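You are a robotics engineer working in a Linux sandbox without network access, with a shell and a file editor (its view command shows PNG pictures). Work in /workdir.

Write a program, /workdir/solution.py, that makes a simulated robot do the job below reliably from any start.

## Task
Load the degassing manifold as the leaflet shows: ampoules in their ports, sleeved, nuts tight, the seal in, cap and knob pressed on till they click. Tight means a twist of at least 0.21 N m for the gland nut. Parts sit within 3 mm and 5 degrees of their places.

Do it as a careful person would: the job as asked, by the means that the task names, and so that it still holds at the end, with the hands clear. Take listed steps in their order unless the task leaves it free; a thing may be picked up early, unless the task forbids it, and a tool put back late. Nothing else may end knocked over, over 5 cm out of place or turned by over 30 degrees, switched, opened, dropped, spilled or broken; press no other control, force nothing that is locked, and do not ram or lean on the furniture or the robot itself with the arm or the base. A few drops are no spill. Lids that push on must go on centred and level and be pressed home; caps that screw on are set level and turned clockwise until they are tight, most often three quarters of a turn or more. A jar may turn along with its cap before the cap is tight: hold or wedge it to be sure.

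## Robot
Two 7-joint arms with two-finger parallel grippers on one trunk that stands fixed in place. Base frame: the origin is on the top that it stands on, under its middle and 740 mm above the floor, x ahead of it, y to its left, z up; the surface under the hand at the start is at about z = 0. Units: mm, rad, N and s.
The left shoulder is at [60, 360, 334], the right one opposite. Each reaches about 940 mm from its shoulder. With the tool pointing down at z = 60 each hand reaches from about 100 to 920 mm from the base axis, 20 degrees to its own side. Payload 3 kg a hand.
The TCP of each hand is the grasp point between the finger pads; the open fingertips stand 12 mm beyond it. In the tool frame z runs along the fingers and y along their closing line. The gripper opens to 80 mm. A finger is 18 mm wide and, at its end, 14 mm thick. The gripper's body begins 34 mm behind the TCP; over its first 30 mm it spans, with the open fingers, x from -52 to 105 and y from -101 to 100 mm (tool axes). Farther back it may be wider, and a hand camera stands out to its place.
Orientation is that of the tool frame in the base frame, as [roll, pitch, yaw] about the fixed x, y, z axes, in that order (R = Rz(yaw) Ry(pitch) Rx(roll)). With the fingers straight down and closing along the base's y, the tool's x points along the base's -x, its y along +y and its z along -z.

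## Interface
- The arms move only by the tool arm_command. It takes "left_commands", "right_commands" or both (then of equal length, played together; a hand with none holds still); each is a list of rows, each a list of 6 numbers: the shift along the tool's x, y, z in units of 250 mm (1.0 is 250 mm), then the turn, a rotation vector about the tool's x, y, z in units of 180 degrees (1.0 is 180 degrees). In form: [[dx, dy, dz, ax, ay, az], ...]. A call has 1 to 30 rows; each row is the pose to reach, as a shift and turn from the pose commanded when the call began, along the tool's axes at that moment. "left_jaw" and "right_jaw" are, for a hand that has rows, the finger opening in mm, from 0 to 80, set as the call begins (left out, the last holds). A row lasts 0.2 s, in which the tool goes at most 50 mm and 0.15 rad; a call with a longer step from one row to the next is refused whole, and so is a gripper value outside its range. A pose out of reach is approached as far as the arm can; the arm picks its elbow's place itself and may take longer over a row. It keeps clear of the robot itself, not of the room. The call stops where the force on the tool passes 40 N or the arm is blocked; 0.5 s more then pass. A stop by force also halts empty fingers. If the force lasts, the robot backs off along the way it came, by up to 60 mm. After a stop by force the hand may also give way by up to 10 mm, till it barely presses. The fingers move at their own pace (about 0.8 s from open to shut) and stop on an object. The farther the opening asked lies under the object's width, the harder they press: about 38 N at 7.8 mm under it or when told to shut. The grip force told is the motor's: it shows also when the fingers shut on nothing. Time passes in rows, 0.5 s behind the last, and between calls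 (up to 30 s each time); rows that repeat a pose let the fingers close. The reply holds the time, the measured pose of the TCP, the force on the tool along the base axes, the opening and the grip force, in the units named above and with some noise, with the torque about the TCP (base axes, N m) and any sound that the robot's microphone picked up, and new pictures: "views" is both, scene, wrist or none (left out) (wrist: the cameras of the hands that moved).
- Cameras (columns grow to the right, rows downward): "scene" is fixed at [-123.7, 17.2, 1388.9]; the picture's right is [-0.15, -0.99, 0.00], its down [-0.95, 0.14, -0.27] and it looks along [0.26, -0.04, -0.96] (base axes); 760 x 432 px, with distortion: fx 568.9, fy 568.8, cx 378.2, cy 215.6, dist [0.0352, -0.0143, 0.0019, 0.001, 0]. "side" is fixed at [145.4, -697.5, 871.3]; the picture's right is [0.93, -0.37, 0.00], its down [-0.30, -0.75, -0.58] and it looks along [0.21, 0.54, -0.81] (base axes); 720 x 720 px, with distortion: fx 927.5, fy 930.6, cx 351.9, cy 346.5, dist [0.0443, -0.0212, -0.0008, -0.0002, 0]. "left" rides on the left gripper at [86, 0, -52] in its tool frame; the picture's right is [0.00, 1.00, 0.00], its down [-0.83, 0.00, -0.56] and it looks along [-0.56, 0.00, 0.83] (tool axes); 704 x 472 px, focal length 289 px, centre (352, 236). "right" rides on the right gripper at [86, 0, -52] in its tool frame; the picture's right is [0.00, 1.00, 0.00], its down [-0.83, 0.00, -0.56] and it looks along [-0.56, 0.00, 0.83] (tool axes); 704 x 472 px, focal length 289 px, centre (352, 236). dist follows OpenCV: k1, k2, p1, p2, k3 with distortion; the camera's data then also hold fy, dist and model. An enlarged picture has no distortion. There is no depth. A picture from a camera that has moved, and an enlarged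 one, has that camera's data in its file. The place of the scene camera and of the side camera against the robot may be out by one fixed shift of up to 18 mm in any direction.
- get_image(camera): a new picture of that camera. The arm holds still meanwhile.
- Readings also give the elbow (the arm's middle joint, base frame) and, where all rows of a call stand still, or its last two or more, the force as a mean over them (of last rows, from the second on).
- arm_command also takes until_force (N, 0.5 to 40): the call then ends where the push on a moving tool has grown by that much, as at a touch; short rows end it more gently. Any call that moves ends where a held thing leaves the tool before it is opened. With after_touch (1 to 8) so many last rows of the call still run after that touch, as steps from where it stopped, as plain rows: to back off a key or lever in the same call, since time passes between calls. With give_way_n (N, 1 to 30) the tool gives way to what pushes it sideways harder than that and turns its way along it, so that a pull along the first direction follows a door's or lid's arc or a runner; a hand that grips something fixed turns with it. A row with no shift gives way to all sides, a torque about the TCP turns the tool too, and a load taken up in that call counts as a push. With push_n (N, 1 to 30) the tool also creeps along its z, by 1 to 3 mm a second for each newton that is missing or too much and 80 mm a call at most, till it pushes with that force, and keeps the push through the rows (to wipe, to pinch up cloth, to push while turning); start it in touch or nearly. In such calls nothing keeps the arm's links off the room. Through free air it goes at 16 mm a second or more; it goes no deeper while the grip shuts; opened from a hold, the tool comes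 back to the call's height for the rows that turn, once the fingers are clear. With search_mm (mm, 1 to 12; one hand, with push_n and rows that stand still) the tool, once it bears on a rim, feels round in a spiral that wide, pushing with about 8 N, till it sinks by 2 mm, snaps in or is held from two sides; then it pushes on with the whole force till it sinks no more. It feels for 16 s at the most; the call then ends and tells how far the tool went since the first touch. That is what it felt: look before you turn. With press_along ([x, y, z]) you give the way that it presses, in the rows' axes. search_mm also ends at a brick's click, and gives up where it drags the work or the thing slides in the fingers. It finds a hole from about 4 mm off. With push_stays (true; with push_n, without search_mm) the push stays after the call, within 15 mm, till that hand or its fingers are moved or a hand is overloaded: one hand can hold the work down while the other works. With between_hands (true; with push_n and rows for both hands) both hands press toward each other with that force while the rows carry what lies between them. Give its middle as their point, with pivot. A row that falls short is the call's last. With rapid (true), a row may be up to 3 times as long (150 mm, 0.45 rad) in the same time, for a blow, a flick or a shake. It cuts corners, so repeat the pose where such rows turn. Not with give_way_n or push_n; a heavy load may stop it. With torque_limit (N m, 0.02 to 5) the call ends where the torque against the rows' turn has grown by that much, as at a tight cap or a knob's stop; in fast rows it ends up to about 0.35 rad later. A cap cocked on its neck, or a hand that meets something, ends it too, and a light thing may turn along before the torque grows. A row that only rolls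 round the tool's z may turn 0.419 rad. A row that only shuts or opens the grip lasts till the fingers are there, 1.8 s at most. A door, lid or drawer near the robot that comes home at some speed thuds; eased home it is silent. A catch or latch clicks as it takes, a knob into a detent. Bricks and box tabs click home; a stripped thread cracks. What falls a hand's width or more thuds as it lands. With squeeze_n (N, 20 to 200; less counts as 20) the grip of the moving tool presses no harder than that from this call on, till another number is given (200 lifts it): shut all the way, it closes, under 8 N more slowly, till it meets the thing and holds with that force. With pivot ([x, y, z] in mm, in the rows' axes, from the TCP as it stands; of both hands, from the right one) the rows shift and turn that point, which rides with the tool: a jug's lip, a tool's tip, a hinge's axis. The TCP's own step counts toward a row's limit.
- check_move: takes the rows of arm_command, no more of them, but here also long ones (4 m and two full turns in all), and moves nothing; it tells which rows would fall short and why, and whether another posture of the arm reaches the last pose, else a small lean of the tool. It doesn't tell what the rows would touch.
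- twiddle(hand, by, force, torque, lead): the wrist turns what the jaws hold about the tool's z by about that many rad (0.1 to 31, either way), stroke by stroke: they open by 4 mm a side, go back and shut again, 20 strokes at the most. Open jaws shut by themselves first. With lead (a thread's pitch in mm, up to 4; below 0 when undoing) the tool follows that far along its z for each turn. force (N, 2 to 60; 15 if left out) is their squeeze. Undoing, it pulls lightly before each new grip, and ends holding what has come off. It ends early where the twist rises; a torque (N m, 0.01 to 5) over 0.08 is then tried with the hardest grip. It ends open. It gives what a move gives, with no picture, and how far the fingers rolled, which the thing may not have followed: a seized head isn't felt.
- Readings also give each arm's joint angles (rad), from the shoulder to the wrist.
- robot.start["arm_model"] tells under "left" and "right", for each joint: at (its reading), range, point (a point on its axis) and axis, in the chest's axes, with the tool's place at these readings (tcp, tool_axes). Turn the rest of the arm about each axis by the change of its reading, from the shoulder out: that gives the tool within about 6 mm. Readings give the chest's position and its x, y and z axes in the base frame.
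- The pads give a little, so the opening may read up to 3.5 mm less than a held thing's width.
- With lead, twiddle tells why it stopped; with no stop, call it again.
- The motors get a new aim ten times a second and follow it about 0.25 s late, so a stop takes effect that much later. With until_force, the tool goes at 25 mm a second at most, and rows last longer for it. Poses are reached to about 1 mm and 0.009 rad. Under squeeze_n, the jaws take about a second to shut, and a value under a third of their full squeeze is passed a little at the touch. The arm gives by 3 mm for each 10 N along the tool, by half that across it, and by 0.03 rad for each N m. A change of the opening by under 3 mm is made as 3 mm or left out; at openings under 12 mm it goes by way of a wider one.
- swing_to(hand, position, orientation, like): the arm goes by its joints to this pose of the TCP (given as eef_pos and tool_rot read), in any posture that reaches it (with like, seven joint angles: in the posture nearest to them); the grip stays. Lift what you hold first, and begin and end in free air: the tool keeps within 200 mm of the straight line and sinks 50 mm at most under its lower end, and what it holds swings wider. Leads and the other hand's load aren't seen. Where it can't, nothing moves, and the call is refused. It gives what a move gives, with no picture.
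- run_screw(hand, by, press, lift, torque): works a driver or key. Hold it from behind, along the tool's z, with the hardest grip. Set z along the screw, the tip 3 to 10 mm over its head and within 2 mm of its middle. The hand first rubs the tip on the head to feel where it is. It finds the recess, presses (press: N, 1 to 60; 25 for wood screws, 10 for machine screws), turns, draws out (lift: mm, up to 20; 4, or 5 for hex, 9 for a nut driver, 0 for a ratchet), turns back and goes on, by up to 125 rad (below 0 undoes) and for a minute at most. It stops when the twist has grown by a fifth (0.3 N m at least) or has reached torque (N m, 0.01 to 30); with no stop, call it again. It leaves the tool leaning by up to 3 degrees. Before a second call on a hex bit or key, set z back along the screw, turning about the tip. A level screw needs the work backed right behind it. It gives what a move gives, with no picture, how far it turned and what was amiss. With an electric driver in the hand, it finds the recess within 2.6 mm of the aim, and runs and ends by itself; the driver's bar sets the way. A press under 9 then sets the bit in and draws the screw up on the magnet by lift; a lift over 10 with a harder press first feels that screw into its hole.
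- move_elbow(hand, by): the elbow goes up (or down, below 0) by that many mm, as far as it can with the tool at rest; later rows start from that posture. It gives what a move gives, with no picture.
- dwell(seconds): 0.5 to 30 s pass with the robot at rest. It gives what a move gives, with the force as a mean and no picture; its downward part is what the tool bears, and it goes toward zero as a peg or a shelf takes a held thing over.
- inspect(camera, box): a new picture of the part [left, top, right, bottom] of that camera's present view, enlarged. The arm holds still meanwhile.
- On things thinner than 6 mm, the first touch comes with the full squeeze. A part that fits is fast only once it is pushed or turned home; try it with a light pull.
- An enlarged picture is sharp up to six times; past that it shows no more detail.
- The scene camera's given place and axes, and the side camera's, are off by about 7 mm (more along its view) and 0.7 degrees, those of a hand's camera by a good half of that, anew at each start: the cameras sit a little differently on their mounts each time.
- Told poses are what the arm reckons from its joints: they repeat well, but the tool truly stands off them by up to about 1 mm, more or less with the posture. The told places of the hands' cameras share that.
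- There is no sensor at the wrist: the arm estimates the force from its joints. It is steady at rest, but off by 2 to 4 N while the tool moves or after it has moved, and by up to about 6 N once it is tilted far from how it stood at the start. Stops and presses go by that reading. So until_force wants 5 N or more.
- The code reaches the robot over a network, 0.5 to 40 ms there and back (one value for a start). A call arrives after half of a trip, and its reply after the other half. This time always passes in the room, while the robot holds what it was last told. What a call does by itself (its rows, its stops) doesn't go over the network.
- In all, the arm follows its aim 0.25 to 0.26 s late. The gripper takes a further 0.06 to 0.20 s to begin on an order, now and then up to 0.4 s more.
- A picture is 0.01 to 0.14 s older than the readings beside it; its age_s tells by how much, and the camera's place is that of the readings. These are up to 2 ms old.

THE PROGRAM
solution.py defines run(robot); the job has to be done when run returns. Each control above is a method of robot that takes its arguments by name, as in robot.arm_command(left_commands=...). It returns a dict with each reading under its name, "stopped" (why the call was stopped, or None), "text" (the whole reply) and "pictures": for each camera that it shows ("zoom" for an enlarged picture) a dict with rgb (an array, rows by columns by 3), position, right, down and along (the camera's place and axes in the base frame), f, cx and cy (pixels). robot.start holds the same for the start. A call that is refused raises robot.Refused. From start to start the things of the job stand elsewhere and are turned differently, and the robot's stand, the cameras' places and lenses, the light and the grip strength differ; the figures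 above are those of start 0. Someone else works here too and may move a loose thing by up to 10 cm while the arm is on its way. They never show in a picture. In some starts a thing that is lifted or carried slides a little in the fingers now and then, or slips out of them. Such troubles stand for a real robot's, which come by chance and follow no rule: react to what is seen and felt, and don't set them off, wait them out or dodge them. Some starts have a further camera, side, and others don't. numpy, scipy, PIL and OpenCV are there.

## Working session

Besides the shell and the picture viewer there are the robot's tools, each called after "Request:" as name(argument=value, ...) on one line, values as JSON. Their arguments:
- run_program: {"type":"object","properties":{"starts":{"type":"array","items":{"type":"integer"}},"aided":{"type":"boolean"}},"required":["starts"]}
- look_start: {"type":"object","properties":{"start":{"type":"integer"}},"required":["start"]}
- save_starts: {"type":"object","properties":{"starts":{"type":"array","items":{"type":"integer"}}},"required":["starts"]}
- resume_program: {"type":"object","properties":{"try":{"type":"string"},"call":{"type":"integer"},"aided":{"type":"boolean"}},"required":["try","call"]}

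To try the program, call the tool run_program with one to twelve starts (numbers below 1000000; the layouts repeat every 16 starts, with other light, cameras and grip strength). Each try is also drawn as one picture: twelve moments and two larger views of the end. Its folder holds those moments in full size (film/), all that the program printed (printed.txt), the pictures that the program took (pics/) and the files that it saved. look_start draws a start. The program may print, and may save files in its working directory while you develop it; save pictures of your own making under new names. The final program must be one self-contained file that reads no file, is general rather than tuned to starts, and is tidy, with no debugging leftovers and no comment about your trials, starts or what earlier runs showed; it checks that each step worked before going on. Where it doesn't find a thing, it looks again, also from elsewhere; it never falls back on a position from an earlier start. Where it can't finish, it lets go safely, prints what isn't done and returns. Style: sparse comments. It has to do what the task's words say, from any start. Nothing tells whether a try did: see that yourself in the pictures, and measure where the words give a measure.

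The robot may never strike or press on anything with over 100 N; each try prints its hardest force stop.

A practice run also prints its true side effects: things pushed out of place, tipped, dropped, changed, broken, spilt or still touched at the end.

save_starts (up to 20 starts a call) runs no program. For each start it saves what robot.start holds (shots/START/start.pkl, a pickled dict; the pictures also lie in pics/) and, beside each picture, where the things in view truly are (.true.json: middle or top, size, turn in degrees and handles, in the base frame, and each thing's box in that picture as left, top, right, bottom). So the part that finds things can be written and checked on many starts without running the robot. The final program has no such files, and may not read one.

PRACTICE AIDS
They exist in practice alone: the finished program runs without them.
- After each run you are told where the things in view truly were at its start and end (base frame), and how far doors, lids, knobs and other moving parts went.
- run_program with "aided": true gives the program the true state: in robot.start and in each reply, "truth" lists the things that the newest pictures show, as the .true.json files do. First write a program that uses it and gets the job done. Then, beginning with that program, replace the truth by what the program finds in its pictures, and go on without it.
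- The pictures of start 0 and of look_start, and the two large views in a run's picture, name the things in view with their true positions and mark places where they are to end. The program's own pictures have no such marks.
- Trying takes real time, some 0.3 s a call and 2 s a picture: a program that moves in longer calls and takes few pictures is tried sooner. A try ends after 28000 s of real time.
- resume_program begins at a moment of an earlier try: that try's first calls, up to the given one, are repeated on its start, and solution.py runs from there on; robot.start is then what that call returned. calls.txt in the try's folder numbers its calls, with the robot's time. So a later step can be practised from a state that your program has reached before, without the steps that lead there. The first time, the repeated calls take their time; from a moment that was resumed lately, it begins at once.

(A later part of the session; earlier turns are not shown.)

```bash
cd /workdir; cat src/c_view.py src/c_wpart.py
```

```text
# Hue and its spread in degrees, and the least saturation.
HUES = {"blue": (215, 22, 0.3), "green": (140, 35, 0.25), "yellow": (47, 14, 0.3), "brass": (46, 18, 0.2),
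        "orange": (19, 13, 0.35), "red": (355, 16, 0.35), "brown": (5, 24, 0.16)}


def ramp(value, low, high):
    return np.clip((value - low) / (high - low), 0, 1)


def colour_cast(picture):
    """The colour that white things have in a picture of the whole bench."""
    pixels = np.reshape(picture["rgb"], (-1, 3)).astype(float)
    pixels = pixels[pixels.max(1) < 250]
    white = np.median(pixels[pixels.min(1) > np.percentile(pixels.min(1), 85)], axis=0)
    return white / white.mean()


class View:
    """A hand camera's picture, and where it was taken from."""

    def __init__(self, picture, arm):
        raw = np.asarray(picture["rgb"], np.float32)
        self.rgb = cv2.GaussianBlur(np.float32(np.minimum(raw / arm.cast, 255 / arm.cast.max())), (0, 0), 0.7)
        self.glare = np.float32(raw.max(2) > 248)
        self.f, self.centre = picture["f"], np.array([picture["cx"], picture["cy"]]) - 0.5
        self.tool, self.opening = arm.pose, arm.width
        self.correct(arm.mount)
        self.clear = cv2.erode(1 - self.cover(self.fingers(), 1), np.ones((5, 5)), borderValue=0)
        self.maps = {}

    def correct(self, mount):
        """Takes in the camera's error on its mount: a shift and a turn."""
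        tcp, axes = self.tool
        self.position = tcp + axes @ (CAMERA_PLACE + mount[:3])
        self.axes = spin(mount[3:]) @ CAMERA_AXES @ axes.T

    def depth(self, points):
        return (points - self.position) @ self.axes[2]

    def scale(self, points):
        """Pixels to a millimetre."""
        return self.f / np.maximum(self.depth(points), 30)

    def shows_well(self, points):
        steepness = unit(self.position - points)[..., 2]
        return (self.scale(points) * steepness > 0.55) & (steepness > 0.45) & (self.read(self.clear, self.project(points)) > 0.9)

    def project(self, points):
        local = (points - self.position) @ self.axes.T
        return self.f * local[..., :2] / np.maximum(local[..., 2:], 1) + self.centre

    def read(self, image, pixels):
        """The image's values between its pixels; zero outside."""
        flat = np.clip(pixels.reshape(-1, 2), -9, 9999).astype(np.float32)
        padded = np.resize(flat, (len(flat) // 1000 + 1, 1000, 2))
        values = cv2.remap(image, padded, None, cv2.INTER_LINEAR).reshape(-1, *image.shape[2:])
        return values[:len(flat)].reshape(pixels.shape[:-1] + image.shape[2:])

    def colour(self, name):
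        """How much each pixel looks that colour, from 0 to 1."""
        if name not in self.maps:
            hue, saturation, value = cv2.split(cv2.cvtColor(self.rgb, cv2.COLOR_RGB2HSV))
            saturation = saturation * value / (value + 15)
            if name == "white":
                self.maps[name] = ramp(value / np.percentile(value, 97), 0.4, 0.6) * ramp(saturation, 0.35, 0.25)
            else:
                middle, spread, least = HUES[name]
                off = abs((hue - middle + 180) % 360 - 180)
                self.maps[name] = ramp(off, spread + 4, spread - 4) * ramp(saturation, least - 0.05, least + 0.1)
        return np.float32(self.maps[name])

    def cover(self, solids, margin=0):
        """The part of the picture that convex solids, given by their corners, take up."""
        mask = np.zeros(self.rgb.shape[:2], np.uint8)
        for corners in solids:
            depth = self.depth(corners)
            ahead, behind = corners[depth > 20], corners[depth <= 20]
            share = (20 - self.depth(behind)) / (self.depth(ahead)[:, None] - self.depth(behind))
            cut = behind + share[..., None] * (ahead[:, None] - behind)
            if len(ahead):
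                pixels = self.project(np.vstack([ahead, cut.reshape(-1, 3)]))
                cv2.fillConvexPoly(mask, cv2.convexHull(np.int32(np.round(pixels))), 1)
        return cv2.dilate(mask, np.ones((2 * margin + 1,) * 2)).astype(np.float32)

    def fingers(self):
        half, (tcp, axes) = self.opening / 2, self.tool
        tip = grid([-9.5, 9.5], [half - 1, half + 15], [13, -10])
        root = np.vstack([tip[1::2], grid([-13, 13], [half + 8, half + 34], [-36])])
        solids = [part * [1, side, 1] for part in (tip, root) for side in (-1, 1)] + [grid([-28, 28], [-104, 104], [-33, -40])]
        return [corners @ axes.T + tcp for corners in solids]

    def unhidden(self, edges, solids=()):
        return edges[self.read(self.clear * (1 - self.cover(solids, 2)), self.project(edges[:, :3])) > 0.9]

    def across(self, edges):
        """Where edge points lie in the picture, and the direction across each edge there."""
        pixels = self.project(edges[..., :3])
        along = unit(self.project(edges[..., :3] + 0.05 * edges[..., 3:]) - pixels + 1e-9)
        return pixels, along[..., ::-1] * [-1, 1]

    def slopes(self, colour):
        if ("slopes", colour) not in self.maps:
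            tone = cv2.GaussianBlur(4 * self.colour(colour), (0, 0), 1) if colour else np.sqrt(self.rgb + 10)
            self.maps["slopes", colour] = [np.atleast_3d(cv2.Sobel(tone, -1, k, 1 - k, scale=1 / 8)) for k in (1, 0)]
        return self.maps["slopes", colour]

    def contrast(self, pixels, normals, colour=None):
        """How sharply the picture changes along the normals, beyond what it changes across them.

        With a colour, only edges count that lead out of that colour."""
        dx, dy = (self.read(slope, pixels) for slope in self.slopes(colour))
        nx, ny = normals[..., :1], normals[..., 1:]
        along = -(dx * nx + dy * ny)[..., 0] if colour else np.linalg.norm(dx * nx + dy * ny, axis=-1)
        return np.maximum(along - np.linalg.norm(dx * ny - dy * nx, axis=-1), 0)

    def edge_maps(self):
        """For each of eight directions, how clear an edge across it lies at or beside each pixel."""
        if "edges" not in self.maps:
            dx, dy = self.slopes(None)
            xx, xy, yy = (dx * dx).sum(2), (dx * dy).sum(2), (dy * dy).sum(2)
            directions = np.float32(ring(1, 0, count=16)[:8])
            along = [abs(xx * c * c + 2 * xy * c * s + yy * s * s) ** 0.5 for c, s, _ in directions]
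            self.maps["edges"] = np.zeros((8, *xx.shape), np.float32)
            for k, (c, s, _) in enumerate(directions):
                beside = [cv2.warpAffine(along[k], np.c_[np.eye(2), [side * c, side * s]], xx.shape[::-1]) for side in (-1, 1)]
                ridge = ramp(along[k] - along[k - 4], 0.15, 0.6) * (along[k] >= np.maximum(*beside))
                self.maps["edges"][k] = cv2.dilate(ridge, None)
        return self.maps["edges"]

    def support(self, edges, shifts):
        """For the edges shifted by each of the shifts: whether each point is on an edge (1), off (-1) or hidden (0)."""
        maps, normals = self.edge_maps(), self.across(edges)[1]
        direction = np.round(np.arctan2(normals[:, 1], normals[:, 0]) * 8 / np.pi).astype(int) % 8
        x, y = np.clip(np.round(self.project(edges[:, :3] + shifts[:, None])), 0, np.array(maps.shape[:0:-1]) - 1).astype(int).T
        return ((2 * maps[direction[:, None], y, x] - 1) * self.clear[y, x]).T

    def nearest_edges(self, edges, reach, colour):
        """For each edge point, the clearest edge within reach (mm) of it: its pixel, normal and weight."""
        pixels, normals = self.across(edges)
        steps = np.linspace(-1, 1, 41)
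        offsets = np.maximum(reach * self.scale(edges[:, :3]), 2)[:, None] * steps
        profile = self.contrast(pixels[:, None] + offsets[..., None] * normals[:, None], normals[:, None], colour)
        peak = (profile[:, 1:-1] >= profile[:, :-2]) & (profile[:, 1:-1] > profile[:, 2:])
        merit = peak * np.sqrt(profile[:, 1:-1]) * (1 - 0.6 * steps[1:-1] ** 2)
        best = merit.argmax(1) + 1
        near = np.exp(-((offsets - np.take_along_axis(offsets, best[:, None], 1)) / 0.8) ** 2) * profile ** 2 + 1e-12
        offset = (near * offsets).sum(1) / near.sum(1)
        return pixels + offset[:, None] * normals, normals, ramp(merit.max(1), 0.25, 0.8)


def fit_edges(views, model, values, prior, leeway, reaches, colour=None):
    """Adjusts values, which lie within about leeway of prior, until the edges model(view, values) are on edges in the views.

    Gives the values and the share of the edges that was found."""
    values = np.array(values, float)
    for reach in reaches:
        found = [view.nearest_edges(model(view, values), reach, colour) for view in views]
        seen = np.concatenate([weight for _, _, weight in found])

        def misses(values):
            points = ((view, model(view, values)[:, :3]) for view in views)
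            return np.concatenate([((view.project(p) - pixels) * normals).sum(1) * view.depth(p) / view.f
                                   for (view, p), (pixels, normals, _) in zip(points, found)])

        slopes = np.transpose([misses(values + 0.01 * step) - misses(values) for step in np.diag(leeway)]) / 0.01
        miss, change, noise = misses(values), np.zeros(len(values)), 0.3 * reach
        for _ in range(6):
            weight = seen / (noise ** 2 + (miss + slopes @ change) ** 2) / 10
            change = -np.linalg.solve(slopes.T * weight @ slopes + np.eye(len(values)),
                                      slopes.T @ (weight * miss) + (values - prior) / leeway)
        values = values + change * leeway
    return values, np.mean(seen * (abs(misses(values)) < 0.6))


def line(a, b, step=4):
    """Points along a straight edge, each with its direction."""
    a, b = np.array(a, float), np.array(b, float)
    points = np.linspace(a, b, int(np.linalg.norm(b - a) / step) + 3)[1:-1]
    return np.c_[points, np.broadcast_to(unit(b - a), points.shape)]


def rim(radius, z, y=0.0, count=36):
    return np.c_[ring(radius, z, y, count), np.cross(UP, ring(1, 0, 0, count))]


def frame(half_x, half_y, z, step=4):
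    corners = np.array([[-1, -1, 1], [1, -1, 1], [1, 1, 1], [-1, 1, 1], [-1, -1, 1]]) * [half_x, half_y, z]
    return np.vstack([line(a, b, step) for a, b in zip(corners, corners[1:])])


def moved(edges, axes, shift):
    return np.concatenate([edges[..., :3] @ axes.T + shift, edges[..., 3:] @ axes.T], -1)


def find_pattern(views, pattern, xs, ys, yaws):
    """The pose on the bench at which points lie best on (or, with a weight below 0, off) their colours, and how well."""
    images = {(view, colour): np.dstack([view.colour(colour) * view.clear, view.clear])
              for view in views for colour, _, _ in pattern}

    def fit(poses):
        turns, total = spin(np.outer(poses[:, 2], UP)).transpose(0, 2, 1), 0
        for colour, points, weight in pattern:
            points = points @ turns + (poses * [1, 1, 0])[:, None]
            on, seen = sum(view.read(images[view, colour], view.project(points)) for view in views).mean(1).T
            total = total + weight * (on + 0.25 * (weight < 0)) / (seen + 0.25)
        return total

    poses = grid(xs, ys, yaws)
    for step in (5, 2):
        poses = poses[fit(poses).argmax()] + grid(*[np.arange(-3, 4) * step] * 3) * [1, 1, 0.006]
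    scores = fit(poses)
    return poses[scores.argmax()], scores.max()


@dataclass(eq=False, frozen=True)
class Part:
    """A round part; its axis runs from its foot to its top."""
    kind: str
    colour: str
    foot: np.ndarray
    axis: np.ndarray

    @property
    def middle(self):
        return self.foot + KINDS[self.kind].height / 2 * self.axis

    @property
    def focus(self):
        """The middle of what shows of it."""
        return self.foot + np.mean(PROFILES[self.kind], 0)[1] * self.axis

    @property
    def upright(self):
        return self.axis[2] > 0.7

    @property
    def lying(self):
        return abs(self.axis[2]) <= 0.7

    @property
    def heading(self):
        return np.arctan2(self.axis[1], self.axis[0])

    @property
    def prism(self):
        kind, (x, y, z) = KINDS[self.kind], self.middle
        if self.lying:
            return Prism(x, y, z + kind.radius, 0, kind.height / 2, kind.radius, self.heading)
        return Prism(x, y, z + kind.height / 2, kind.radius)

    @property
    def axes(self):
        across = unit(np.cross(self.axis, np.eye(3)[abs(self.axis).argmin()]))
        return np.c_[across, np.cross(self.axis, across), self.axis]

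    def moved(self, shift, axes=np.eye(3)):
        return replace(self, foot=axes @ self.foot + shift, axis=axes @ self.axis)

    def turned(self, rotvec):
        """The same part, turned about its middle."""
        return self.moved(-self.middle).moved(self.middle, spin(rotvec))

    def width(self, direction):
        kind, along = KINDS[self.kind], min(1, abs(self.axis @ direction))
        return kind.height * along + 2 * kind.radius * np.sqrt(1 - along ** 2)

    def resting(self, spot):
        """The same part as it comes to rest with its middle over the spot."""
        part = replace(self, axis=level(self.axis) if self.lying else UP * np.sign(self.axis[2]))
        return part.moved(spot + part.width(UP) / 2 * UP - part.middle)

    def hull(self):
        profile = [(6, 0), (6, 64)] if self.kind == "ampoule" else PROFILES[self.kind]
        return np.vstack([ring(radius, z, count=12) for radius, z in profile]) @ self.axes.T + self.foot

    def outline(self, eye):
        """The edges that show from eye, spots on the part's faces, and the share of the view that each spot stands for."""
        axes, out = self.axes, ring(1, 0, count=40)
        eye = (eye - self.foot) @ axes
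        profile = np.array(PROFILES[self.kind], float)
        steps = np.diff(profile, axis=0)
        facing = steps[:, 1:] * (out @ eye - profile[1:, :1]) - steps[:, :1] * (eye[2] - profile[1:, 1:])
        shows, (dr, dz) = np.pad(facing > 0, ((1, 1), (0, 0))), np.pad(unit(steps), ((1, 1), (0, 0))).T
        bends = dr[:-1] * dz[1:] - dz[:-1] * dr[1:]
        edges = [rim(radius, z, count=40)[(before ^ after) & (bend >= 0) | before & after & (abs(bend) > 0.9)]
                 for (radius, z), before, after, bend in zip(profile, shows, shows[1:], bends) if radius]
        bearing, distance = np.arctan2(eye[1], eye[0]), np.hypot(*eye[:2])
        for low, high in zip(profile, profile[1:]):
            if high[1] - low[1] > 5 and distance > low[0]:
                for angle in bearing + np.arccos(low[0] / distance) * np.array([-1, 1]):
                    lift = np.array([[np.cos(angle), np.sin(angle), 0], UP])
                    edges.append(line(low @ lift, high @ lift, 2))
        middles = (profile[1:] + profile[:-1]) / 2
        spots = np.vstack([ring(radius, z, count=40) for radius, z in middles])
        shares = (np.maximum(facing, 0) * middles[:, :1]).ravel()
        return moved(np.vstack(edges), axes, self.foot), spots[shares > 0] @ axes.T + self.foot, shares[shares > 0] / shares.sum()


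def match(view, guesses, *spans):
    """Tries each guess at a part, shifted within the spans (x, y, z; from, to). Gives the best fit and its score."""
    def best(part, spans, step):
        shifts = grid(*[np.arange(np.ceil(low / step), np.floor(high / step) + 1) * step for low, high in spans])
        edges, spots, shares = part.outline(view.position)
        pixels = view.project(spots + shifts[:, None])
        tint = np.maximum(view.read(view.colour(part.colour), pixels), 0.45 * view.read(view.glare, pixels)) @ shares
        scores = view.support(edges, shifts).sum(1) / (len(edges) / 2 + 50) + np.interp(tint, [0, 0.4, 1], [-0.9, 0, 0.2])
        return part.moved(shifts[scores.argmax()]), scores.max()

    step = min(1.5, 2.5 / view.scale(guesses[0].middle))
    rough = sorted((best(part, spans, step) for part in guesses), key=lambda fit: -fit[1])
    near = [(-step, step) if low < high else (0, 0) for low, high in spans]
    return max((best(part, near, step / 3) for part, _ in rough[:5]), key=lambda fit: fit[1])


def fit_pose(views, edges, pivot, leeway, reaches, colour=None):
    """The shift, and the turn about the upright through pivot, that put edges where the views show them."""
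    def model(view, values):
        change = values * leeway
        return moved(edges[view] - np.r_[pivot, 0, 0, 0], spin(change[3] * UP), pivot + change[:3])

    values, share = fit_edges(views, model, np.zeros(4), np.zeros(4), np.ones(4), reaches, colour)
    return values[:3] * leeway[:3], values[3] * leeway[3], share


def adjust(view, part, leeway):
    edges = view.unhidden(part.outline(view.position)[0])
    shift, turn, _ = fit_pose([view], {view: edges}, part.middle, np.array(leeway), (2, 1, 0.7))
    return part.turned(turn * UP).moved(shift)
```

```bash
cd /workdir; cat src/d_bench.py
```

```text
class Bench:
    """What is known of the things on the bench, and how it is found in pictures."""

    HOLES = grid([0], [-63, -21, 21, 63], [0])
    LEAFLET_FACE = np.array([[1, 0, 0], [0, 1, 0], [0.51, 0, 1]])
    FAIR_MATCH = 0.45

    def __init__(self):
        self.manifold = self.rack = self.leaflet = None
        self.loose, self.fitted = [], []

    def place(self, along, z=0.0):
        return placed([0, along, z], self.manifold)

    def floor(self, point):
        """The spot under a point that a part would rest on: on the bench, or on the manifold's plate."""
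        x, y, _ = (point - self.place(0)) @ spin(self.manifold[2] * UP)
        return np.r_[point[:2], 10 if abs(x) < 50 and abs(y) < 200 else 0]

    def named(self, name, colour):
        return [p for p in self.loose if (p.kind, p.colour) == (name, colour)]

    def missing(self):
        known = [(p.kind, p.colour) for p in self.loose + self.fitted]
        wanted = [(name, colour) for name, colour, _ in STEPS]
        return [sort for sort in dict.fromkeys(wanted) if known.count(sort) < wanted.count(sort)]

    def on_manifold(self):
        return [Part(name, None, self.place(along), UP) for along, name in FITTINGS.items()] + self.fitted

    def at(self, along):
        """The solids that stand at one place of the manifold."""
        x, y, _ = self.place(along)
        top, radius = {GAUGE: (58, 15), VENT: (66, 12)}.get(along, (54, 11))
        return [Prism(x, y, top, radius)] + [p.prism for p in self.fitted if np.hypot(*(p.foot[:2] - [x, y])) < 20]

    def things(self):
        if self.manifold is None:
            return [Prism(650, 0, 330, 0, 400, 900)]
        x, y, yaw = self.manifold
        things = [Prism(x, y, 10, 0, 50, 200, yaw), Prism(x, y, 38, 0, 20, 180, yaw),
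                  Prism(*self.rack[:2], 26, 0, 19, 90, self.rack[2]), Prism(*self.rack[:2], 7, 0, 13, 114, self.rack[2]),
                  Prism(*placed([96, 0, 0], self.leaflet)[:2], 275, 0, 106, 220, self.leaflet[2], 0.5)]
        # The room beside and behind the work is not looked at, so the arms stay out of it.
        things += [Prism(x + 500, y + side * 720, 420, 0, 400, 200) for side in (-1, 1)]
        things += [Prism(0, side * (max(side * y + 720, 520) + 200), 2000, 0, 2000, 200) for side in (-1, 1)]
        things += [Prism(x + 580, y, 2000, 0, 200, 2000)]
        return things + [b for along in FITTINGS for b in self.at(along)] + [p.prism for p in self.loose]

    def find_fixtures(self, views):
        """Finds the manifold, the rack and the leaflet roughly, and tells whether all three were there."""
        border = lambda *size: frame(*size, step=20)[:, :3]
        face = lambda ys, zs: grid([0], ys, zs) @ self.LEAFLET_FACE
        yaws, ys, zs = np.linspace(-0.6, 0.6, 13), np.linspace(-200, 200, 11), np.linspace(20, 180, 5)
        plate = [("blue", border(43, 193, 10), 1), ("blue", border(58, 208, 0), -1), ("white", border(12, 170, 38), 0.5)]
        manifold, plate_fit = find_pattern(views, plate, np.arange(150, 600, 12), np.arange(-400, 401, 12), yaws)
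        x, y, yaw = manifold
        beside = np.vstack([grid([-26, 26], np.linspace(-80, 80, 9), [12]), grid([-10, 0, 10], [-120, 120], [0])])
        rack = [("white", border(14, 85, 25), 1), ("white", beside, -1), ("blue", border(30, 100, 10), -1)]
        rack, rack_fit = find_pattern(views, rack, x + np.arange(-200, 250, 8), y + np.arange(-200, 201, 8), yaw + yaws[3:-3])
        leaflet = [("white", np.vstack([face(ys, [8]), face([-204, 204], zs)]), 1),
                   ("white", np.vstack([face(ys, [0]) - [10, 0, 0], face([-220, 220], zs)]), -1)]
        leaflet, leaflet_fit = find_pattern(views, leaflet, x + np.arange(80, 350, 8), y + np.arange(-200, 201, 8), yaws[3:-3])
        if min(plate_fit / 2, rack_fit, leaflet_fit) > 0.3:
            self.manifold, self.rack, self.leaflet = manifold, rack, leaflet
        return self.manifold is not None

    def refine_fixtures(self, views):
        def refine(pose, edges, solid):
            pivot, shown = pose * [1, 1, 0], {}
            for view in views:
                shown[view] = found = view.unhidden(moved(edges, spin(pose[2] * UP), pivot))
                if solid:
                    found[:, 2] *= (np.cross(found[:, 3:], UP) * (view.position - found[:, :3])).sum(1) < 0
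            shift, turn, _ = fit_pose(views, shown, pivot, np.array([10, 10, 0, 0.05]), (14, 8, 4, 3), "white")
            return pose + np.r_[shift[:2], turn]

        half_rack = np.vstack([line([18, -89, 25], [18, 89, 25]), line([12, 113, 3], [-12, 113, 3], 1)])
        self.rack = refine(self.rack, np.vstack([half_rack, moved(half_rack, spin(np.pi * UP), 0)]), True)
        corners = np.array([[0, 210, 200], [0, 210, 0], [0, -210, 0], [0, -210, 200]]) @ self.LEAFLET_FACE
        self.leaflet = refine(self.leaflet, np.vstack([line(a, b) for a, b in zip(corners, corners[1:])]), False)

    def manifold_edges(self, view, hiding=()):
        """The edges of the manifold and its load that show in a view."""
        parts, hiding, edges = self.on_manifold(), list(hiding), []
        for part in sorted(parts, key=lambda p: np.linalg.norm(p.focus - view.position)):
            capped = any(p.kind in ("nut", "cap") and p is not part and np.linalg.norm((p.foot - part.foot)[:2]) < 9 for p in parts)
            if part.kind != "ampoule" and not capped:
                edges.append(view.unhidden(part.outline(view.position)[0], hiding))
            hiding.append(part.hull())
        for half_x, half_y, top in ((20, 180, 38), (50, 200, 10)):
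            edges.append(view.unhidden(moved(frame(half_x, half_y, top), spin(self.manifold[2] * UP), self.place(0)), hiding))
            hiding.append(placed(grid([-half_x, half_x], [-half_y, half_y], [10, top]), self.manifold))
        return np.vstack(edges)

    def fit_mount(self, views):
        """How a camera sits on its hand, from views of the manifold taken round the tool's axis. Sets the manifold right."""
        def model(view, values):
            view.correct(values[:6])
            return moved(edges[view], spin(values[8] * UP), np.r_[values[6:8], 0])

        prior = values = np.r_[np.zeros(6), self.manifold]
        leeway = np.array([4, 4, 4, 0.006, 0.006, 0.006, 10, 10, 0.05])
        for top, reaches, colour in ((11, (25, 15, 8, 5), "blue"), (39, (4, 3, 2), None), (99, (1.5, 1, 1), None)):
            back = spin(-self.manifold[2] * UP)
            edges = {view: moved(self.manifold_edges(view), back, -back @ self.place(0)) for view in views}
            edges = {view: found[found[:, 2] < top] for view, found in edges.items()}
            values, share = fit_edges(views, model, values, prior, leeway, reaches, colour)
            self.manifold = values[6:]
        if share < 0.5:
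            self.manifold = prior[6:]
            raise Mishap("the manifold is not seen clearly")
        return values[:6]

    def find_place(self, view, along, hiding):
        """Where a place of the manifold is, as this view and the arm's readings have it."""
        edges = self.manifold_edges(view, hiding)
        shifts = grid(np.arange(-3, 3.1, 0.5), np.arange(-3, 3.1, 0.5), [-1, 0, 1])
        rough = shifts[(view.support(edges, shifts).sum(1) - 0.3 * (shifts ** 2).sum(1)).argmax()]
        pivot = self.place(along) + rough
        edges = {view: edges + np.r_[rough, 0, 0, 0]}
        shift, _, share = fit_pose([view], edges, pivot, np.array([1.5, 1.5, 1, 0.01]), (1.5, 1, 0.7))
        if share < 0.35:
            raise Mishap("its place is not seen clearly")
        return pivot + shift

    def recognise(self, view, guesses, span):
        """Notes down the part, if one of the guesses fits the view within span of where it is."""
        part, score = match(view, guesses, (-span, span), (-span, span), (0, 0))
        if score < self.FAIR_MATCH or view.read(view.clear, view.project(part.hull())).mean() < 0.7:
            return None
        if part.lying:
            part = match(view, [part.turned(turn * UP) for turn in np.linspace(-0.2, 0.2, 7)], (-2, 2), (-2, 2), (0, 0))[0]
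        part = adjust(view, part, (3, 3, 0, 0.1 * part.lying))
        self.loose = [p for p in self.loose if np.linalg.norm(p.middle - part.middle) > 17] + [part]
        self.scores.append((part, score))
        return part

    def locate(self, view, part, either_way=False):
        """Looks for a known part where it was. Forgets it if it is not there."""
        self.loose.remove(part)
        flipped = replace(part, foot=2 * part.middle - part.foot, axis=-part.axis)
        return self.recognise(view, [part, flipped] if either_way and part.kind in ONE_WAY_UP else [part], 10)

    def guesses(self, spot, fallen):
        """The ways in which a part may stand over a spot, or one of the fallen sorts may have landed there."""
        parts = [Part(name, kind.colour, spot, UP) for name, kind in KINDS.items() if kind.colour]
        parts += [Part(name, colour, spot, -UP) for name, colour in fallen if name in ONE_WAY_UP]
        parts += [Part(name, colour, spot, axis) for name, colour in fallen if name != "seal" for axis in ring(1, 0, count=24)]
        floors = {self.floor(spot + step)[2] if fallen else 0 for step in ring(15, 0, count=4)}
        parts = [part.resting(np.r_[spot[:2], z]) for part in parts for z in floors]
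        return [part.moved((spot - part.focus) * [1, 1, 0]) for part in parts]

    def find_parts(self, view, hiding, thorough=False):
        """Brings the loose parts up to date from a view. A thorough look also finds those that have fallen."""
        box = lambda pose, half_x, half_y, top: placed(grid([-half_x, half_x], [-half_y, half_y], [0, top]), pose)
        leaflet = placed(grid([0, 190], [-210, 210], [0, 265]) @ self.LEAFLET_FACE, self.leaflet)
        hiding = [*hiding, leaflet, box(self.manifold, 20, 180, 38), box(self.rack, 18, 89, 25), box(self.rack, 12, 113, 5)]
        hiding += [part.hull() for part in self.on_manifold()]
        hidden = view.cover(hiding, 2)
        for part in list(self.loose):
            spot = part.middle * [1, 1, 0]
            if part in self.loose and view.shows_well(part.hull()).all() and not view.read(hidden, view.project(spot)):
                self.locate(view, part)
        for hole in placed(self.HOLES, self.rack):
            colours = [colour for name, colour in self.missing() if name == "ampoule"]
            if colours and view.shows_well(hole + 45 * UP) and gap([p.prism for p in self.loose], hole[None]) > 3:
                self.recognise(view, [Part("ampoule", colour, hole, UP) for colour in LEAFLET_COLOURS], 7)
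        if not thorough:
            hiding.append(box(self.manifold, 50, 200, 10))
        for seed in self.busy_spots(view, hiding):
            fallen = self.missing() if thorough else []
            rough, score = match(view, self.guesses(seed, fallen), (-16, 16), (-16, 16), (0, 0))
            if score > 0:
                self.recognise(view, self.guesses(rough.focus, fallen), 10)

    def busy_spots(self, view, hiding):
        """Spots of the bench, one after the other, where the view has edges that nothing known accounts for."""
        xs, ys = np.arange(-30, self.leaflet[0] + 160, 3), self.manifold[1] + np.arange(-560, 561, 3)
        spots = grid(xs, ys, [12])
        pixels, weight = view.project(spots), view.shows_well(spots) * view.scale(spots)
        edges = cv2.GaussianBlur(ramp(view.edge_maps().max(0), 0.5, 1), (0, 0), 1.5) * (1 - view.cover(hiding, 3))
        for _ in range(60):
            unknown = edges * (1 - view.cover([p.hull() for p in self.loose], 5))
            busy = cv2.GaussianBlur((view.read(unknown, pixels) * weight).reshape(len(xs), -1), (0, 0), 3.5)
            if busy.max() < 0.07:
                return
            spot = spots[busy.argmax()]
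            weight = weight * (np.linalg.norm(spots - spot, axis=1) > 18)
            yield spot
```

```bash
cd /workdir; cat src/e_rig.py src/f_job.py
```

```text
class Rig:
    """The robot's moves and pictures, among the things known to stand on the bench."""

    YAWS = np.arange(24) * np.pi / 12

    def __init__(self, robot):
        self.robot = robot
        self.arms = [Arm(robot.start, side) for side in ("left", "right")]
        self.planner = Planner(self.arms)
        self.bench = Bench()
        self.shunned = []
        self.working = None

    def call(self, name, **arguments):
        reply = getattr(self.robot, name)(**arguments)
        for arm in self.arms:
            arm.read(reply)
        return reply

    def look(self, arm, points=None):
        """A picture from the hand, enlarged on the given points."""
        if points is None:
            return View(self.robot.get_image(camera=arm.side)["pictures"][arm.side], arm)
        sample = self.robot.start["pictures"][arm.side]
        size = np.array(np.shape(sample["rgb"])[1::-1])
        tcp, axes = arm.pose
        local = ((points - tcp) @ axes - CAMERA_PLACE) @ CAMERA_AXES.T
        pixels = np.clip(sample["f"] * local[:, :2] / np.maximum(local[:, 2:], 1) + size / 2, 0, size)
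        low, high = pixels.min(0), pixels.max(0)
        half = size / 2 * np.clip(((high - low) / size).max(), 0.2, 1)
        middle = np.clip((low + high) / 2, half, size - half)
        box = [int(round(v)) for v in (*(middle - half), *(middle + half))]
        return View(self.robot.inspect(camera=arm.side, box=box)["pictures"]["zoom"], arm)

    def play(self, arm, rows, end, **options):
        """Runs rows that lead to the pose end. Only a touch that was asked for may stop them."""
        reply = self.call("arm_command", **{f"{arm.side}_commands": np.array(rows).tolist()}, **options)
        short = "out of reach" in reply["text"]
        guided = any(name in options for name in ("until_force", "torque_limit", "push_n"))
        arm.aim = arm.pose if reply["stopped"] or short or "push_n" in options else end
        self.check_grip(arm)
        if short or (reply["stopped"] and not guided):
            self.shunned.append(arm.q)
            raise Mishap(f"the {arm.side} arm was held up")
        return reply

    def slide(self, arm, position, axes=None, step=30, rest=0, **options):
        start, start_axes = arm.aim
        axes = start_axes if axes is None else axes
        shift, turn = (position - start) @ start_axes, Rotation.from_matrix(start_axes.T @ axes).as_rotvec()
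        count = int(np.clip(np.ceil(max(np.linalg.norm(shift) / step, np.linalg.norm(turn) / 0.12)), 1, 30 - rest))
        share = np.minimum(np.arange(1, count + rest + 1) / count, 1)
        return self.play(arm, np.outer(share, np.r_[shift / 250, turn / np.pi]), (position, axes), **options)

    def roll(self, arm, angle, step=0.41, rest=0, **options):
        """Turns the tool about its own axis; with the fingers down, a positive angle is clockwise."""
        count = max(1, int(np.ceil(abs(angle) / step)))
        share = np.minimum(np.arange(1, count + rest + 1) / count, 1)
        end = arm.aim[0], arm.aim[1] @ spin(angle * UP)
        return self.play(arm, np.outer(share, [0, 0, 0, 0, 0, angle / np.pi]), end, **options)

    def jaws(self, arm, opening, **options):
        arm.held = None
        return self.play(arm, np.zeros((1, 6)), arm.aim, **{f"{arm.side}_jaw": float(opening)}, **options)

    def grip(self, arm, kind, squeeze):
        """Shuts the fingers and tells whether they hold something as wide as that kind of part."""
        self.jaws(arm, 0, squeeze_n=squeeze)
        for _ in range(3):
            before = arm.width
            self.play(arm, np.zeros((1, 6)), arm.aim)
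            if abs(arm.width - before) < 0.8:
                break
        return -3.5 < arm.width - 2 * KINDS[kind].radius < 2

    def check_grip(self, arm):
        if arm.held and arm.width < 2 * KINDS[arm.held.kind].radius - 5:
            arm.held = None
            raise Mishap("the part slipped out of the fingers")

    def outline(self, arm, opening=None):
        """Points on the hand and on what it holds."""
        points = hand_points(arm.width if opening is None else opening)
        if not arm.held:
            return points
        kind = KINDS[arm.held.kind]
        body = np.vstack([ring(kind.radius, z, count=10) for z in (0, kind.height / 2)])
        return np.vstack([points, body @ arm.held_axes.T + arm.held_foot])

    def plans(self, arm, corners, axes, points, spared=(), unusual=False):
        """Plans for straight moves from corner to corner, each given once or for each orientation."""
        corners = [np.broadcast_to(corner, (len(axes), 3)) for corner in corners]
        legs = [np.linspace(a, b, 2 + int(np.linalg.norm(b - a, axis=1).max() / 30))[1:] for a, b in zip(corners, corners[1:])]
        path = np.vstack([corners[:1]] + legs)
        plans = self.planner.options(arm, path, axes, points, self.bench.things(), spared, unusual)
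        return [p for p in plans if all(abs(p.q - q).max() > 0.6 for q in self.shunned)]

    def travel(self, plan):
        arm, refused = plan.arm, []
        if self.working not in (None, arm):
            self.park(self.working)
        self.working = arm
        for _ in range(16):
            for q in self.planner.way(arm, plan.q, self.outline(arm), self.bench.things(), refused):
                if not self.swing(arm, q):
                    leg = np.r_[arm.q, q]
                    shares = (0.6, 0.35, 0.8) if abs(q - arm.q).max() > 0.3 else ()
                    if not any(self.swing(arm, arm.q + share * (q - arm.q)) for share in shares):
                        refused.append(leg)
                    break
            else:
                return
        self.shunned.append(plan.q)
        raise Mishap(f"the {arm.side} arm cannot get there")

    def swing(self, arm, q):
        """Goes to a posture, and tells whether the robot took the order."""
        position, axes = (v[0] for v in arm.forward(q[None]))
        try:
            reply = self.call("swing_to", hand=arm.side, position=position.tolist(), like=q.tolist(),
                              orientation=Rotation.from_matrix(axes).as_euler("xyz").tolist())
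        except self.robot.Refused:
            return False
        arm.aim = arm.pose if reply["stopped"] else (position, axes)
        self.check_grip(arm)
        if reply["stopped"]:
            raise Mishap(f"the {arm.side} arm was held up")
        return True

    def park(self, arm):
        self.working = arm
        self.travel(arm.parking)
        self.working = None

    def roll_range(self, arm, opening, spared=()):
        """How far the tool can turn back and on about its axis where it stands."""
        position, axes = arm.aim
        things = self.bench.things()
        others = [b for b in things if b not in spared]
        limits = []
        for step in (-0.1, 0.1):
            turned = axes @ spin(np.outer(np.arange(1, 56) * step, UP))
            q = arm.q + np.outer(np.arange(1, 56) * step * np.sign(arm.axes[6] @ arm.tool[:, 2]), np.eye(7)[6])
            room = self.planner.hand_room(np.tile(position, (55, 1)), turned, hand_points(opening), others, 1)
            free = (room > 0) & (self.planner.arm_room(arm, q, things) > -3)
            free &= np.minimum(q[:, 6] - arm.low[6], arm.high[6] - q[:, 6]) > 0.5
            free[:np.argmax(free[:8])] = True
            limits.append(step * np.argmin(np.r_[free, False]))
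        return limits


class Job(Rig):
    HOVER = 55

    def do(self):
        self.survey()
        self.clear_corners()
        steps = [("ampoule", along, colour) for along, colour in zip(PORTS, LEAFLET_COLOURS)]
        steps += [(kind, along, None) for kind in ("sleeve", "nut") for along in PORTS]
        steps += [("seal", GAUGE, None), ("cap", GAUGE, None), ("knob", VENT, None)]
        for step in steps:
            self.load(*step)
        self.park(self.working)

    def hover(self, arm, points, yaws=None, lean=0.0):
        """Takes the hand to whichever of the points is easiest."""
        yaws = self.YAWS if yaws is None else yaws
        axes = np.tile(tool_axes(np.asarray(yaws, float), lean), (len(points), 1, 1))
        positions = np.repeat(points, len(yaws), 0)
        plans = self.plans(arm, [positions], axes, self.outline(arm))
        if not plans:
            raise Mishap("there is no place to look from")
        self.travel(plans[0])
        self.slide(arm, arm.aim[0], rest=1)

    def survey(self):
        for arm in self.arms:
            self.slide(arm, np.r_[arm.aim[0][:2], 410], step=45)
        views = []
        for arm in self.arms:
            self.hover(arm, [[330, 200 * arm.sign, 420]], [0], 0.4)
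            views.append(self.look(arm))
        self.find_fixtures(views)
        for arm in self.arms[::-1]:
            self.calibrate(arm)
            x, y, _ = self.bench.manifold
            self.hover(arm, grid([x - 20, x + 20, x + 60], y + arm.sign * np.array([100, 170]), [340]), [0], 0.35)
            for near, far in ((20, x + 30), (x - 30, x + 280)):
                self.find_parts(self.look(arm, grid([near, far], y + arm.sign * np.array([-40, 470]), [0])))

    def calibrate(self, arm):
        for reach in (60, 120, 180):
            try:
                self.hover(arm, placed(grid([0, 30], np.linspace(-reach, reach, 5), [150]), self.bench.manifold), self.YAWS[::3])
                break
            except Mishap:
                continue
        back, on = self.roll_range(arm, arm.width)
        views = []
        for angle in (back, (on - back) / 2, (on - back) / 2):
            self.roll(arm, angle, rest=2)
            views.append(self.look(arm))
        self.fit_mount(arm, views)

    def opening(self, part, axes):
        return 2 * KINDS[part.kind].radius + (16 if axes[2, 2] < -0.65 else 28)

    def pick_plans(self, arm, part, lean=0.0, unusual=False):
        """Plans to come down on a part. A leaning hand goes as low as it can, and may grip a little short."""
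        if lean:
            axes = tool_axes(np.tile(np.arange(48) * np.pi / 24, 2), lean)
            lowest = (hand_points(0) @ axes[0].T)[:, 2].min()
            short = np.repeat(6 * abs(np.sin(lean)) + np.array([0, 2.5]), 48)[:, None]
            grasp = part.foot + (1.5 - lowest) * UP - short * level(axes[:, :, 2])
        else:
            axes, grasp = tool_axes(self.YAWS), part.foot + KINDS[part.kind].grip * UP
        points = hand_points(self.opening(part, axes[0]))
        plans = self.plans(arm, (grasp + self.HOVER * UP, grasp), axes, points, [self.bench.prism(part)], unusual)
        offset = lambda plan: np.linalg.norm((plan.position - part.foot)[:2])
        return sorted((p._replace(cost=p.cost + 0.1 * offset(p)) for p in plans), key=lambda p: p.cost)

    def sweep(self, part):
        """Draws a part out of a corner along the bench, with the pad of one finger."""
        radius, length, points = KINDS[part.kind].radius, 65, hand_points(80)
        others = [b for b in self.bench.things() if b != self.bench.prism(part)]
        bases = np.array([arm.shoulder * [1, 1, 0] for arm in self.arms])
        choices = []
        for lean, tilt, side in grid([-0.3, -0.15, 0], [0.2, 0.35], [-1, 1]):
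            axes = tool_axes(np.arange(72) * np.pi / 36, lean) @ spin([side * -tilt, 0, 0])
            along = -side * level(axes[:, :, 1])
            pad = axes @ [-2, 40 * side, 12]
            low = part.foot - (radius + 5) * along - pad * [1, 1, 0] + (1.5 - (points @ axes[0].T)[:, 2].min()) * UP
            track = part.foot + np.linspace(0, length, 6)[:, None] * along[:, None]
            gain = np.linalg.norm(track[:, -1, None] - bases, axis=2).min(1) - np.linalg.norm(part.foot - bases, axis=1).min()
            useful = (gain > 20) & (gap(others, track + 5 * UP, radius) > 6)
            if useful.any():
                axes, low, along = axes[useful], low[useful], along[useful]
                for arm in self.arms:
                    path = (low + self.HOVER * UP, low, low + length * along)
                    plans = self.plans(arm, path, axes, points, [self.bench.prism(part)], True)
                    choices += [(plan.cost + abs(lean) + tilt, plan, side) for plan in plans[:1]]
        if not choices:
            raise Mishap(f"the {part.kind} is out of reach")
        _, plan, side = min(choices, key=lambda choice: choice[0])
        self.note("sweep", part, plan, side)
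        above = self.approach(plan, part, 80)
        if above is not None and self.lower(plan.arm, above):
            shift = -side * length * level(plan.axes[:, 1])
            self.slide(plan.arm, plan.arm.aim[0] + shift, step=5, until_force=12)
            part.foot = part.foot + shift * (1 - 5 / length)
            self.slide(plan.arm, plan.arm.aim[0] - 4 * unit(shift))
            self.slide(plan.arm, above + shift, plan.axes, rest=1)
            self.locate(self.look(plan.arm), part)

    def place_plans(self, arm, name, along, unusual=False):
        kind = KINDS[name]
        seat = self.bench.place(along, kind.seat + kind.grip)
        above = self.bench.place(along, kind.entry + kind.grip + 26)
        points = hand_points(2 * kind.radius + 10)
        return self.plans(arm, (above, seat), tool_axes(self.YAWS), points, self.bench.at(along), unusual)

    def placers(self, name, along):
        """The arms that can put that kind of part in that place, and at what cost."""
        for unusual in (False, True):
            plans = {arm: self.place_plans(arm, name, along, unusual) for arm in self.arms}
            costs = {arm: found[0].cost for arm, found in plans.items() if found}
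            if costs:
                return costs
        raise Mishap("neither arm reaches its place")

    def load(self, name, along, colour):
        for attempt in range(6):
            try:
                arm = self.fetch(name, colour, self.placers(name, along))
                self.insert(arm, along)
                return
            except Mishap as problem:
                self.note("MISHAP", name, along, problem)
                self.recover()
        raise Mishap(f"the {name} would not go in")

    def fetch(self, name, colour, placers):
        """Takes a part upright in one of those arms, after setting it nearer if need be."""
        for _ in range(4):
            parts = [p for p in self.bench.loose if p.kind == name and p.colour == colour]
            if not parts:
                raise Mishap(f"no {name} is in sight")
            choices = [(plan.cost + cost + (arm is not self.working), plan, part) for part in parts
                       for arm, cost in placers.items() for plan in self.pick_plans(arm, part)[:1]]
            if choices:
                _, plan, part = min(choices, key=lambda choice: choice[0])
                if self.pick(plan, part):
                    return plan.arm
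            else:
                self.set_nearer(parts[0], placers)
        raise Mishap(f"the {name} could not be taken")

    def set_nearer(self, part, takers):
        choices = []
        for lean in (0, 0.3, -0.3, -0.45, 0.6, -0.56, 0.75, 0.85, 0.9, 0.95):
            for arm in self.arms:
                plans = self.pick_plans(arm, part, lean) or self.pick_plans(arm, part, lean, True)
                choices += [(plan.cost + 2 * lean ** 2, plan, lean) for plan in plans[:1]]
            if choices and min(c[0] for c in choices) < 2.5 + 2 * lean ** 2:
                break
        if not choices:
            return self.sweep(part)
        _, plan, lean = min(choices, key=lambda choice: choice[0])
        self.note("nearer", part, plan.arm.side, lean, plan.cost)
        if self.pick(plan, part):
            self.set_down(plan.arm, lean, takers)

    def clear_corners(self):
        """Brings out the parts that no upright hand could take once the manifold is loaded."""
        for _ in range(15):
            self.bench.fitted = [Part("ampoule", self.bench.place(along, 38)) for along in PORTS]
            stuck = [p for p in self.bench.loose if not any(self.pick_plans(arm, p) for arm in self.arms)]
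            self.bench.fitted = []
            if not stuck:
                return
            try:
                self.set_nearer(max(stuck, key=lambda p: min(np.linalg.norm(p.foot - a.shoulder) for a in self.arms)), self.arms)
            except Mishap as problem:
                self.note("MISHAP corner", problem)
                self.recover()

    def set_down(self, arm, lean, takers):
        """Puts the held part on a free spot where one of those arms can take it upright."""
        part = arm.held
        spots = grid(np.arange(120, 561, 20), np.arange(-400, 401, 20), [0])
        spots = spots[gap(self.bench.things(), spots[:, None] + 5 * UP, KINDS[part.kind].radius) > 39]
        strain = lambda a: abs(np.linalg.norm(spots[:, :2] - a.shoulder[:2], axis=1) - 480)
        axes, opening = tool_axes(self.YAWS, lean), 2 * KINDS[part.kind].radius + 16
        for spot in spots[np.argsort(strain(arm) + np.min([strain(a) for a in takers], 0))][:40]:
            there = Part(part.kind, spot, part.colour)
            down = spot - axes @ arm.held_foot
            plans = self.plans(arm, (down + 45 * UP, down + 2 * UP), axes, hand_points(opening))
            if plans and any(self.pick_plans(a, there) for a in takers):
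                self.travel(plans[0])
                self.slide(arm, arm.aim[0] - 38 * UP)
                self.slide(arm, arm.aim[0] - 10 * UP, step=1.5, until_force=6)
                self.jaws(arm, opening)
                self.bench.loose.append(there)
                self.slide(arm, arm.aim[0] + 50 * UP)
                return
        raise Mishap("there is no free spot on the bench")

    def approach(self, plan, part, opening):
        """Goes over the part and looks. Gives the plan's start, set right, or None if the part has been moved."""
        expected = part.foot.copy()
        self.travel(plan)
        self.jaws(plan.arm, opening)
        self.locate(self.look(plan.arm), part)
        if part in self.bench.loose and np.linalg.norm(part.foot - expected) < 6:
            return plan.position + part.foot - expected

    def lower(self, arm, above):
        """Comes down from above; goes back up if the hand meets something on the way."""
        low, axes = above - self.HOVER * UP, arm.aim[1]
        self.slide(arm, low + 30 * UP)
        self.slide(arm, low, step=5, until_force=12)
        self.note("low", arm.pose[0] - low, arm.force)
        if arm.pose[0][2] < low[2] + 2.5:
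            return True
        self.slide(arm, above, axes)
        return False

    def pick(self, plan, part):
        arm, opening = plan.arm, self.opening(part, plan.axes)
        above = self.approach(plan, part, opening)
        if above is None or not self.lower(arm, above):
            return False
        if self.grip(arm, part.kind, KINDS[part.kind].squeeze):
            arm.held, arm.held_axes = part, arm.pose[1].T
            arm.held_foot = (part.foot - arm.pose[0]) @ arm.pose[1] * [1, 0, 1]
            self.bench.loose.remove(part)
        else:
            self.note("MISSED", arm.width)
            self.jaws(arm, opening)
        self.slide(arm, above, plan.axes, step=14)
        return arm.held is not None

    def insert(self, arm, along):
        part = arm.held
        name, kind = part.kind, KINDS[part.kind]
        plans = self.place_plans(arm, name, along) or self.place_plans(arm, name, along, True)
        if not plans:
            raise Mishap("its place is out of reach")
        self.travel(plans[0])
        self.slide(arm, arm.aim[0], rest=1)
        target = self.bench.place(along)
        region = [ring(kind.radius + 8, z) + arm.aim[0] for z in (kind.height - kind.grip + 6, -kind.grip)]
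        view = self.look(arm, np.vstack(region + [ring(26, 45) + target]))
        target = self.sight(view, arm, along)
        tcp = lambda z: target + z * UP - arm.aim[1] @ arm.held_foot
        self.slide(arm, tcp(kind.entry + 4), step=12, rest=1)
        if kind.entry - kind.seat > 25:
            self.slide(arm, tcp(kind.seat + 8), step=4, until_force=8)
        reply = self.slide(arm, tcp(kind.seat - 1 - 0.3 * kind.push), step=1.5, until_force=kind.push)
        foot = arm.pose[0] + arm.pose[1] @ arm.held_foot
        self.note("seated", name, along, np.round(foot - target, 1), arm.force, str(reply["stopped"])[:18], "snap" in reply["text"])
        if foot[2] > kind.seat + 2:
            raise Mishap("it did not go home")
        if name == "nut":
            self.tighten(arm, along)
        self.jaws(arm, 2 * kind.radius + 10)
        part.foot = target + (47 if name == "nut" else kind.seat) * UP
        self.bench.fitted.append(part)
        self.slide(arm, np.r_[arm.aim[0][:2], max(kind.entry, kind.seat + kind.height) + 35])
        self.slide(arm, arm.aim[0], rest=1)
        self.verify(self.look(arm, np.vstack([ring(28, z) + target for z in (40, 105)])), part)

    def tighten(self, arm, along):
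        """Turns the nut clockwise, stroke by stroke, until the twist has stopped two strokes in a row."""
        opening, free_run, stops = 2 * KINDS["nut"].radius + 8, 15.0, 0
        arm.held = None
        for _ in range(30):
            on = self.roll_range(arm, opening, self.bench.at(along))[1]
            if free_run > 1:
                self.roll(arm, min(on, free_run))
                free_run -= on
            else:
                reply = self.roll(arm, min(on, 4.4), step=0.15, torque_limit=0.3)
                stops = stops + 1 if reply["stopped"] else 0
                self.note("stroke", round(on, 2), str(reply["stopped"])[:20], reply[arm.side + "_finger_force"], arm.force, arm.pose[0])
            if stops == 2:
                return
            self.jaws(arm, opening)
            back, on = self.roll_range(arm, opening, self.bench.at(along))
            if on < (1.2 if stops else 3):
                self.roll(arm, max(back, -1.5) if stops else back)
            if not self.grip(arm, "nut", 30 if free_run > 1 else 45):
                raise Mishap("the nut was lost")
        raise Mishap("the nut does not come tight")

    def recover(self):
        arm = self.working
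        self.slide(arm, arm.aim[0] + 40 * UP)
        if arm.held:
            self.set_down(arm, 0.0, self.arms)
        self.jaws(arm, 60)
        self.find_parts(self.look(arm))


def run(robot):
    job = Job(robot)
    try:
        job.do()
    except Mishap as problem:
        print("Not done:", problem)
```

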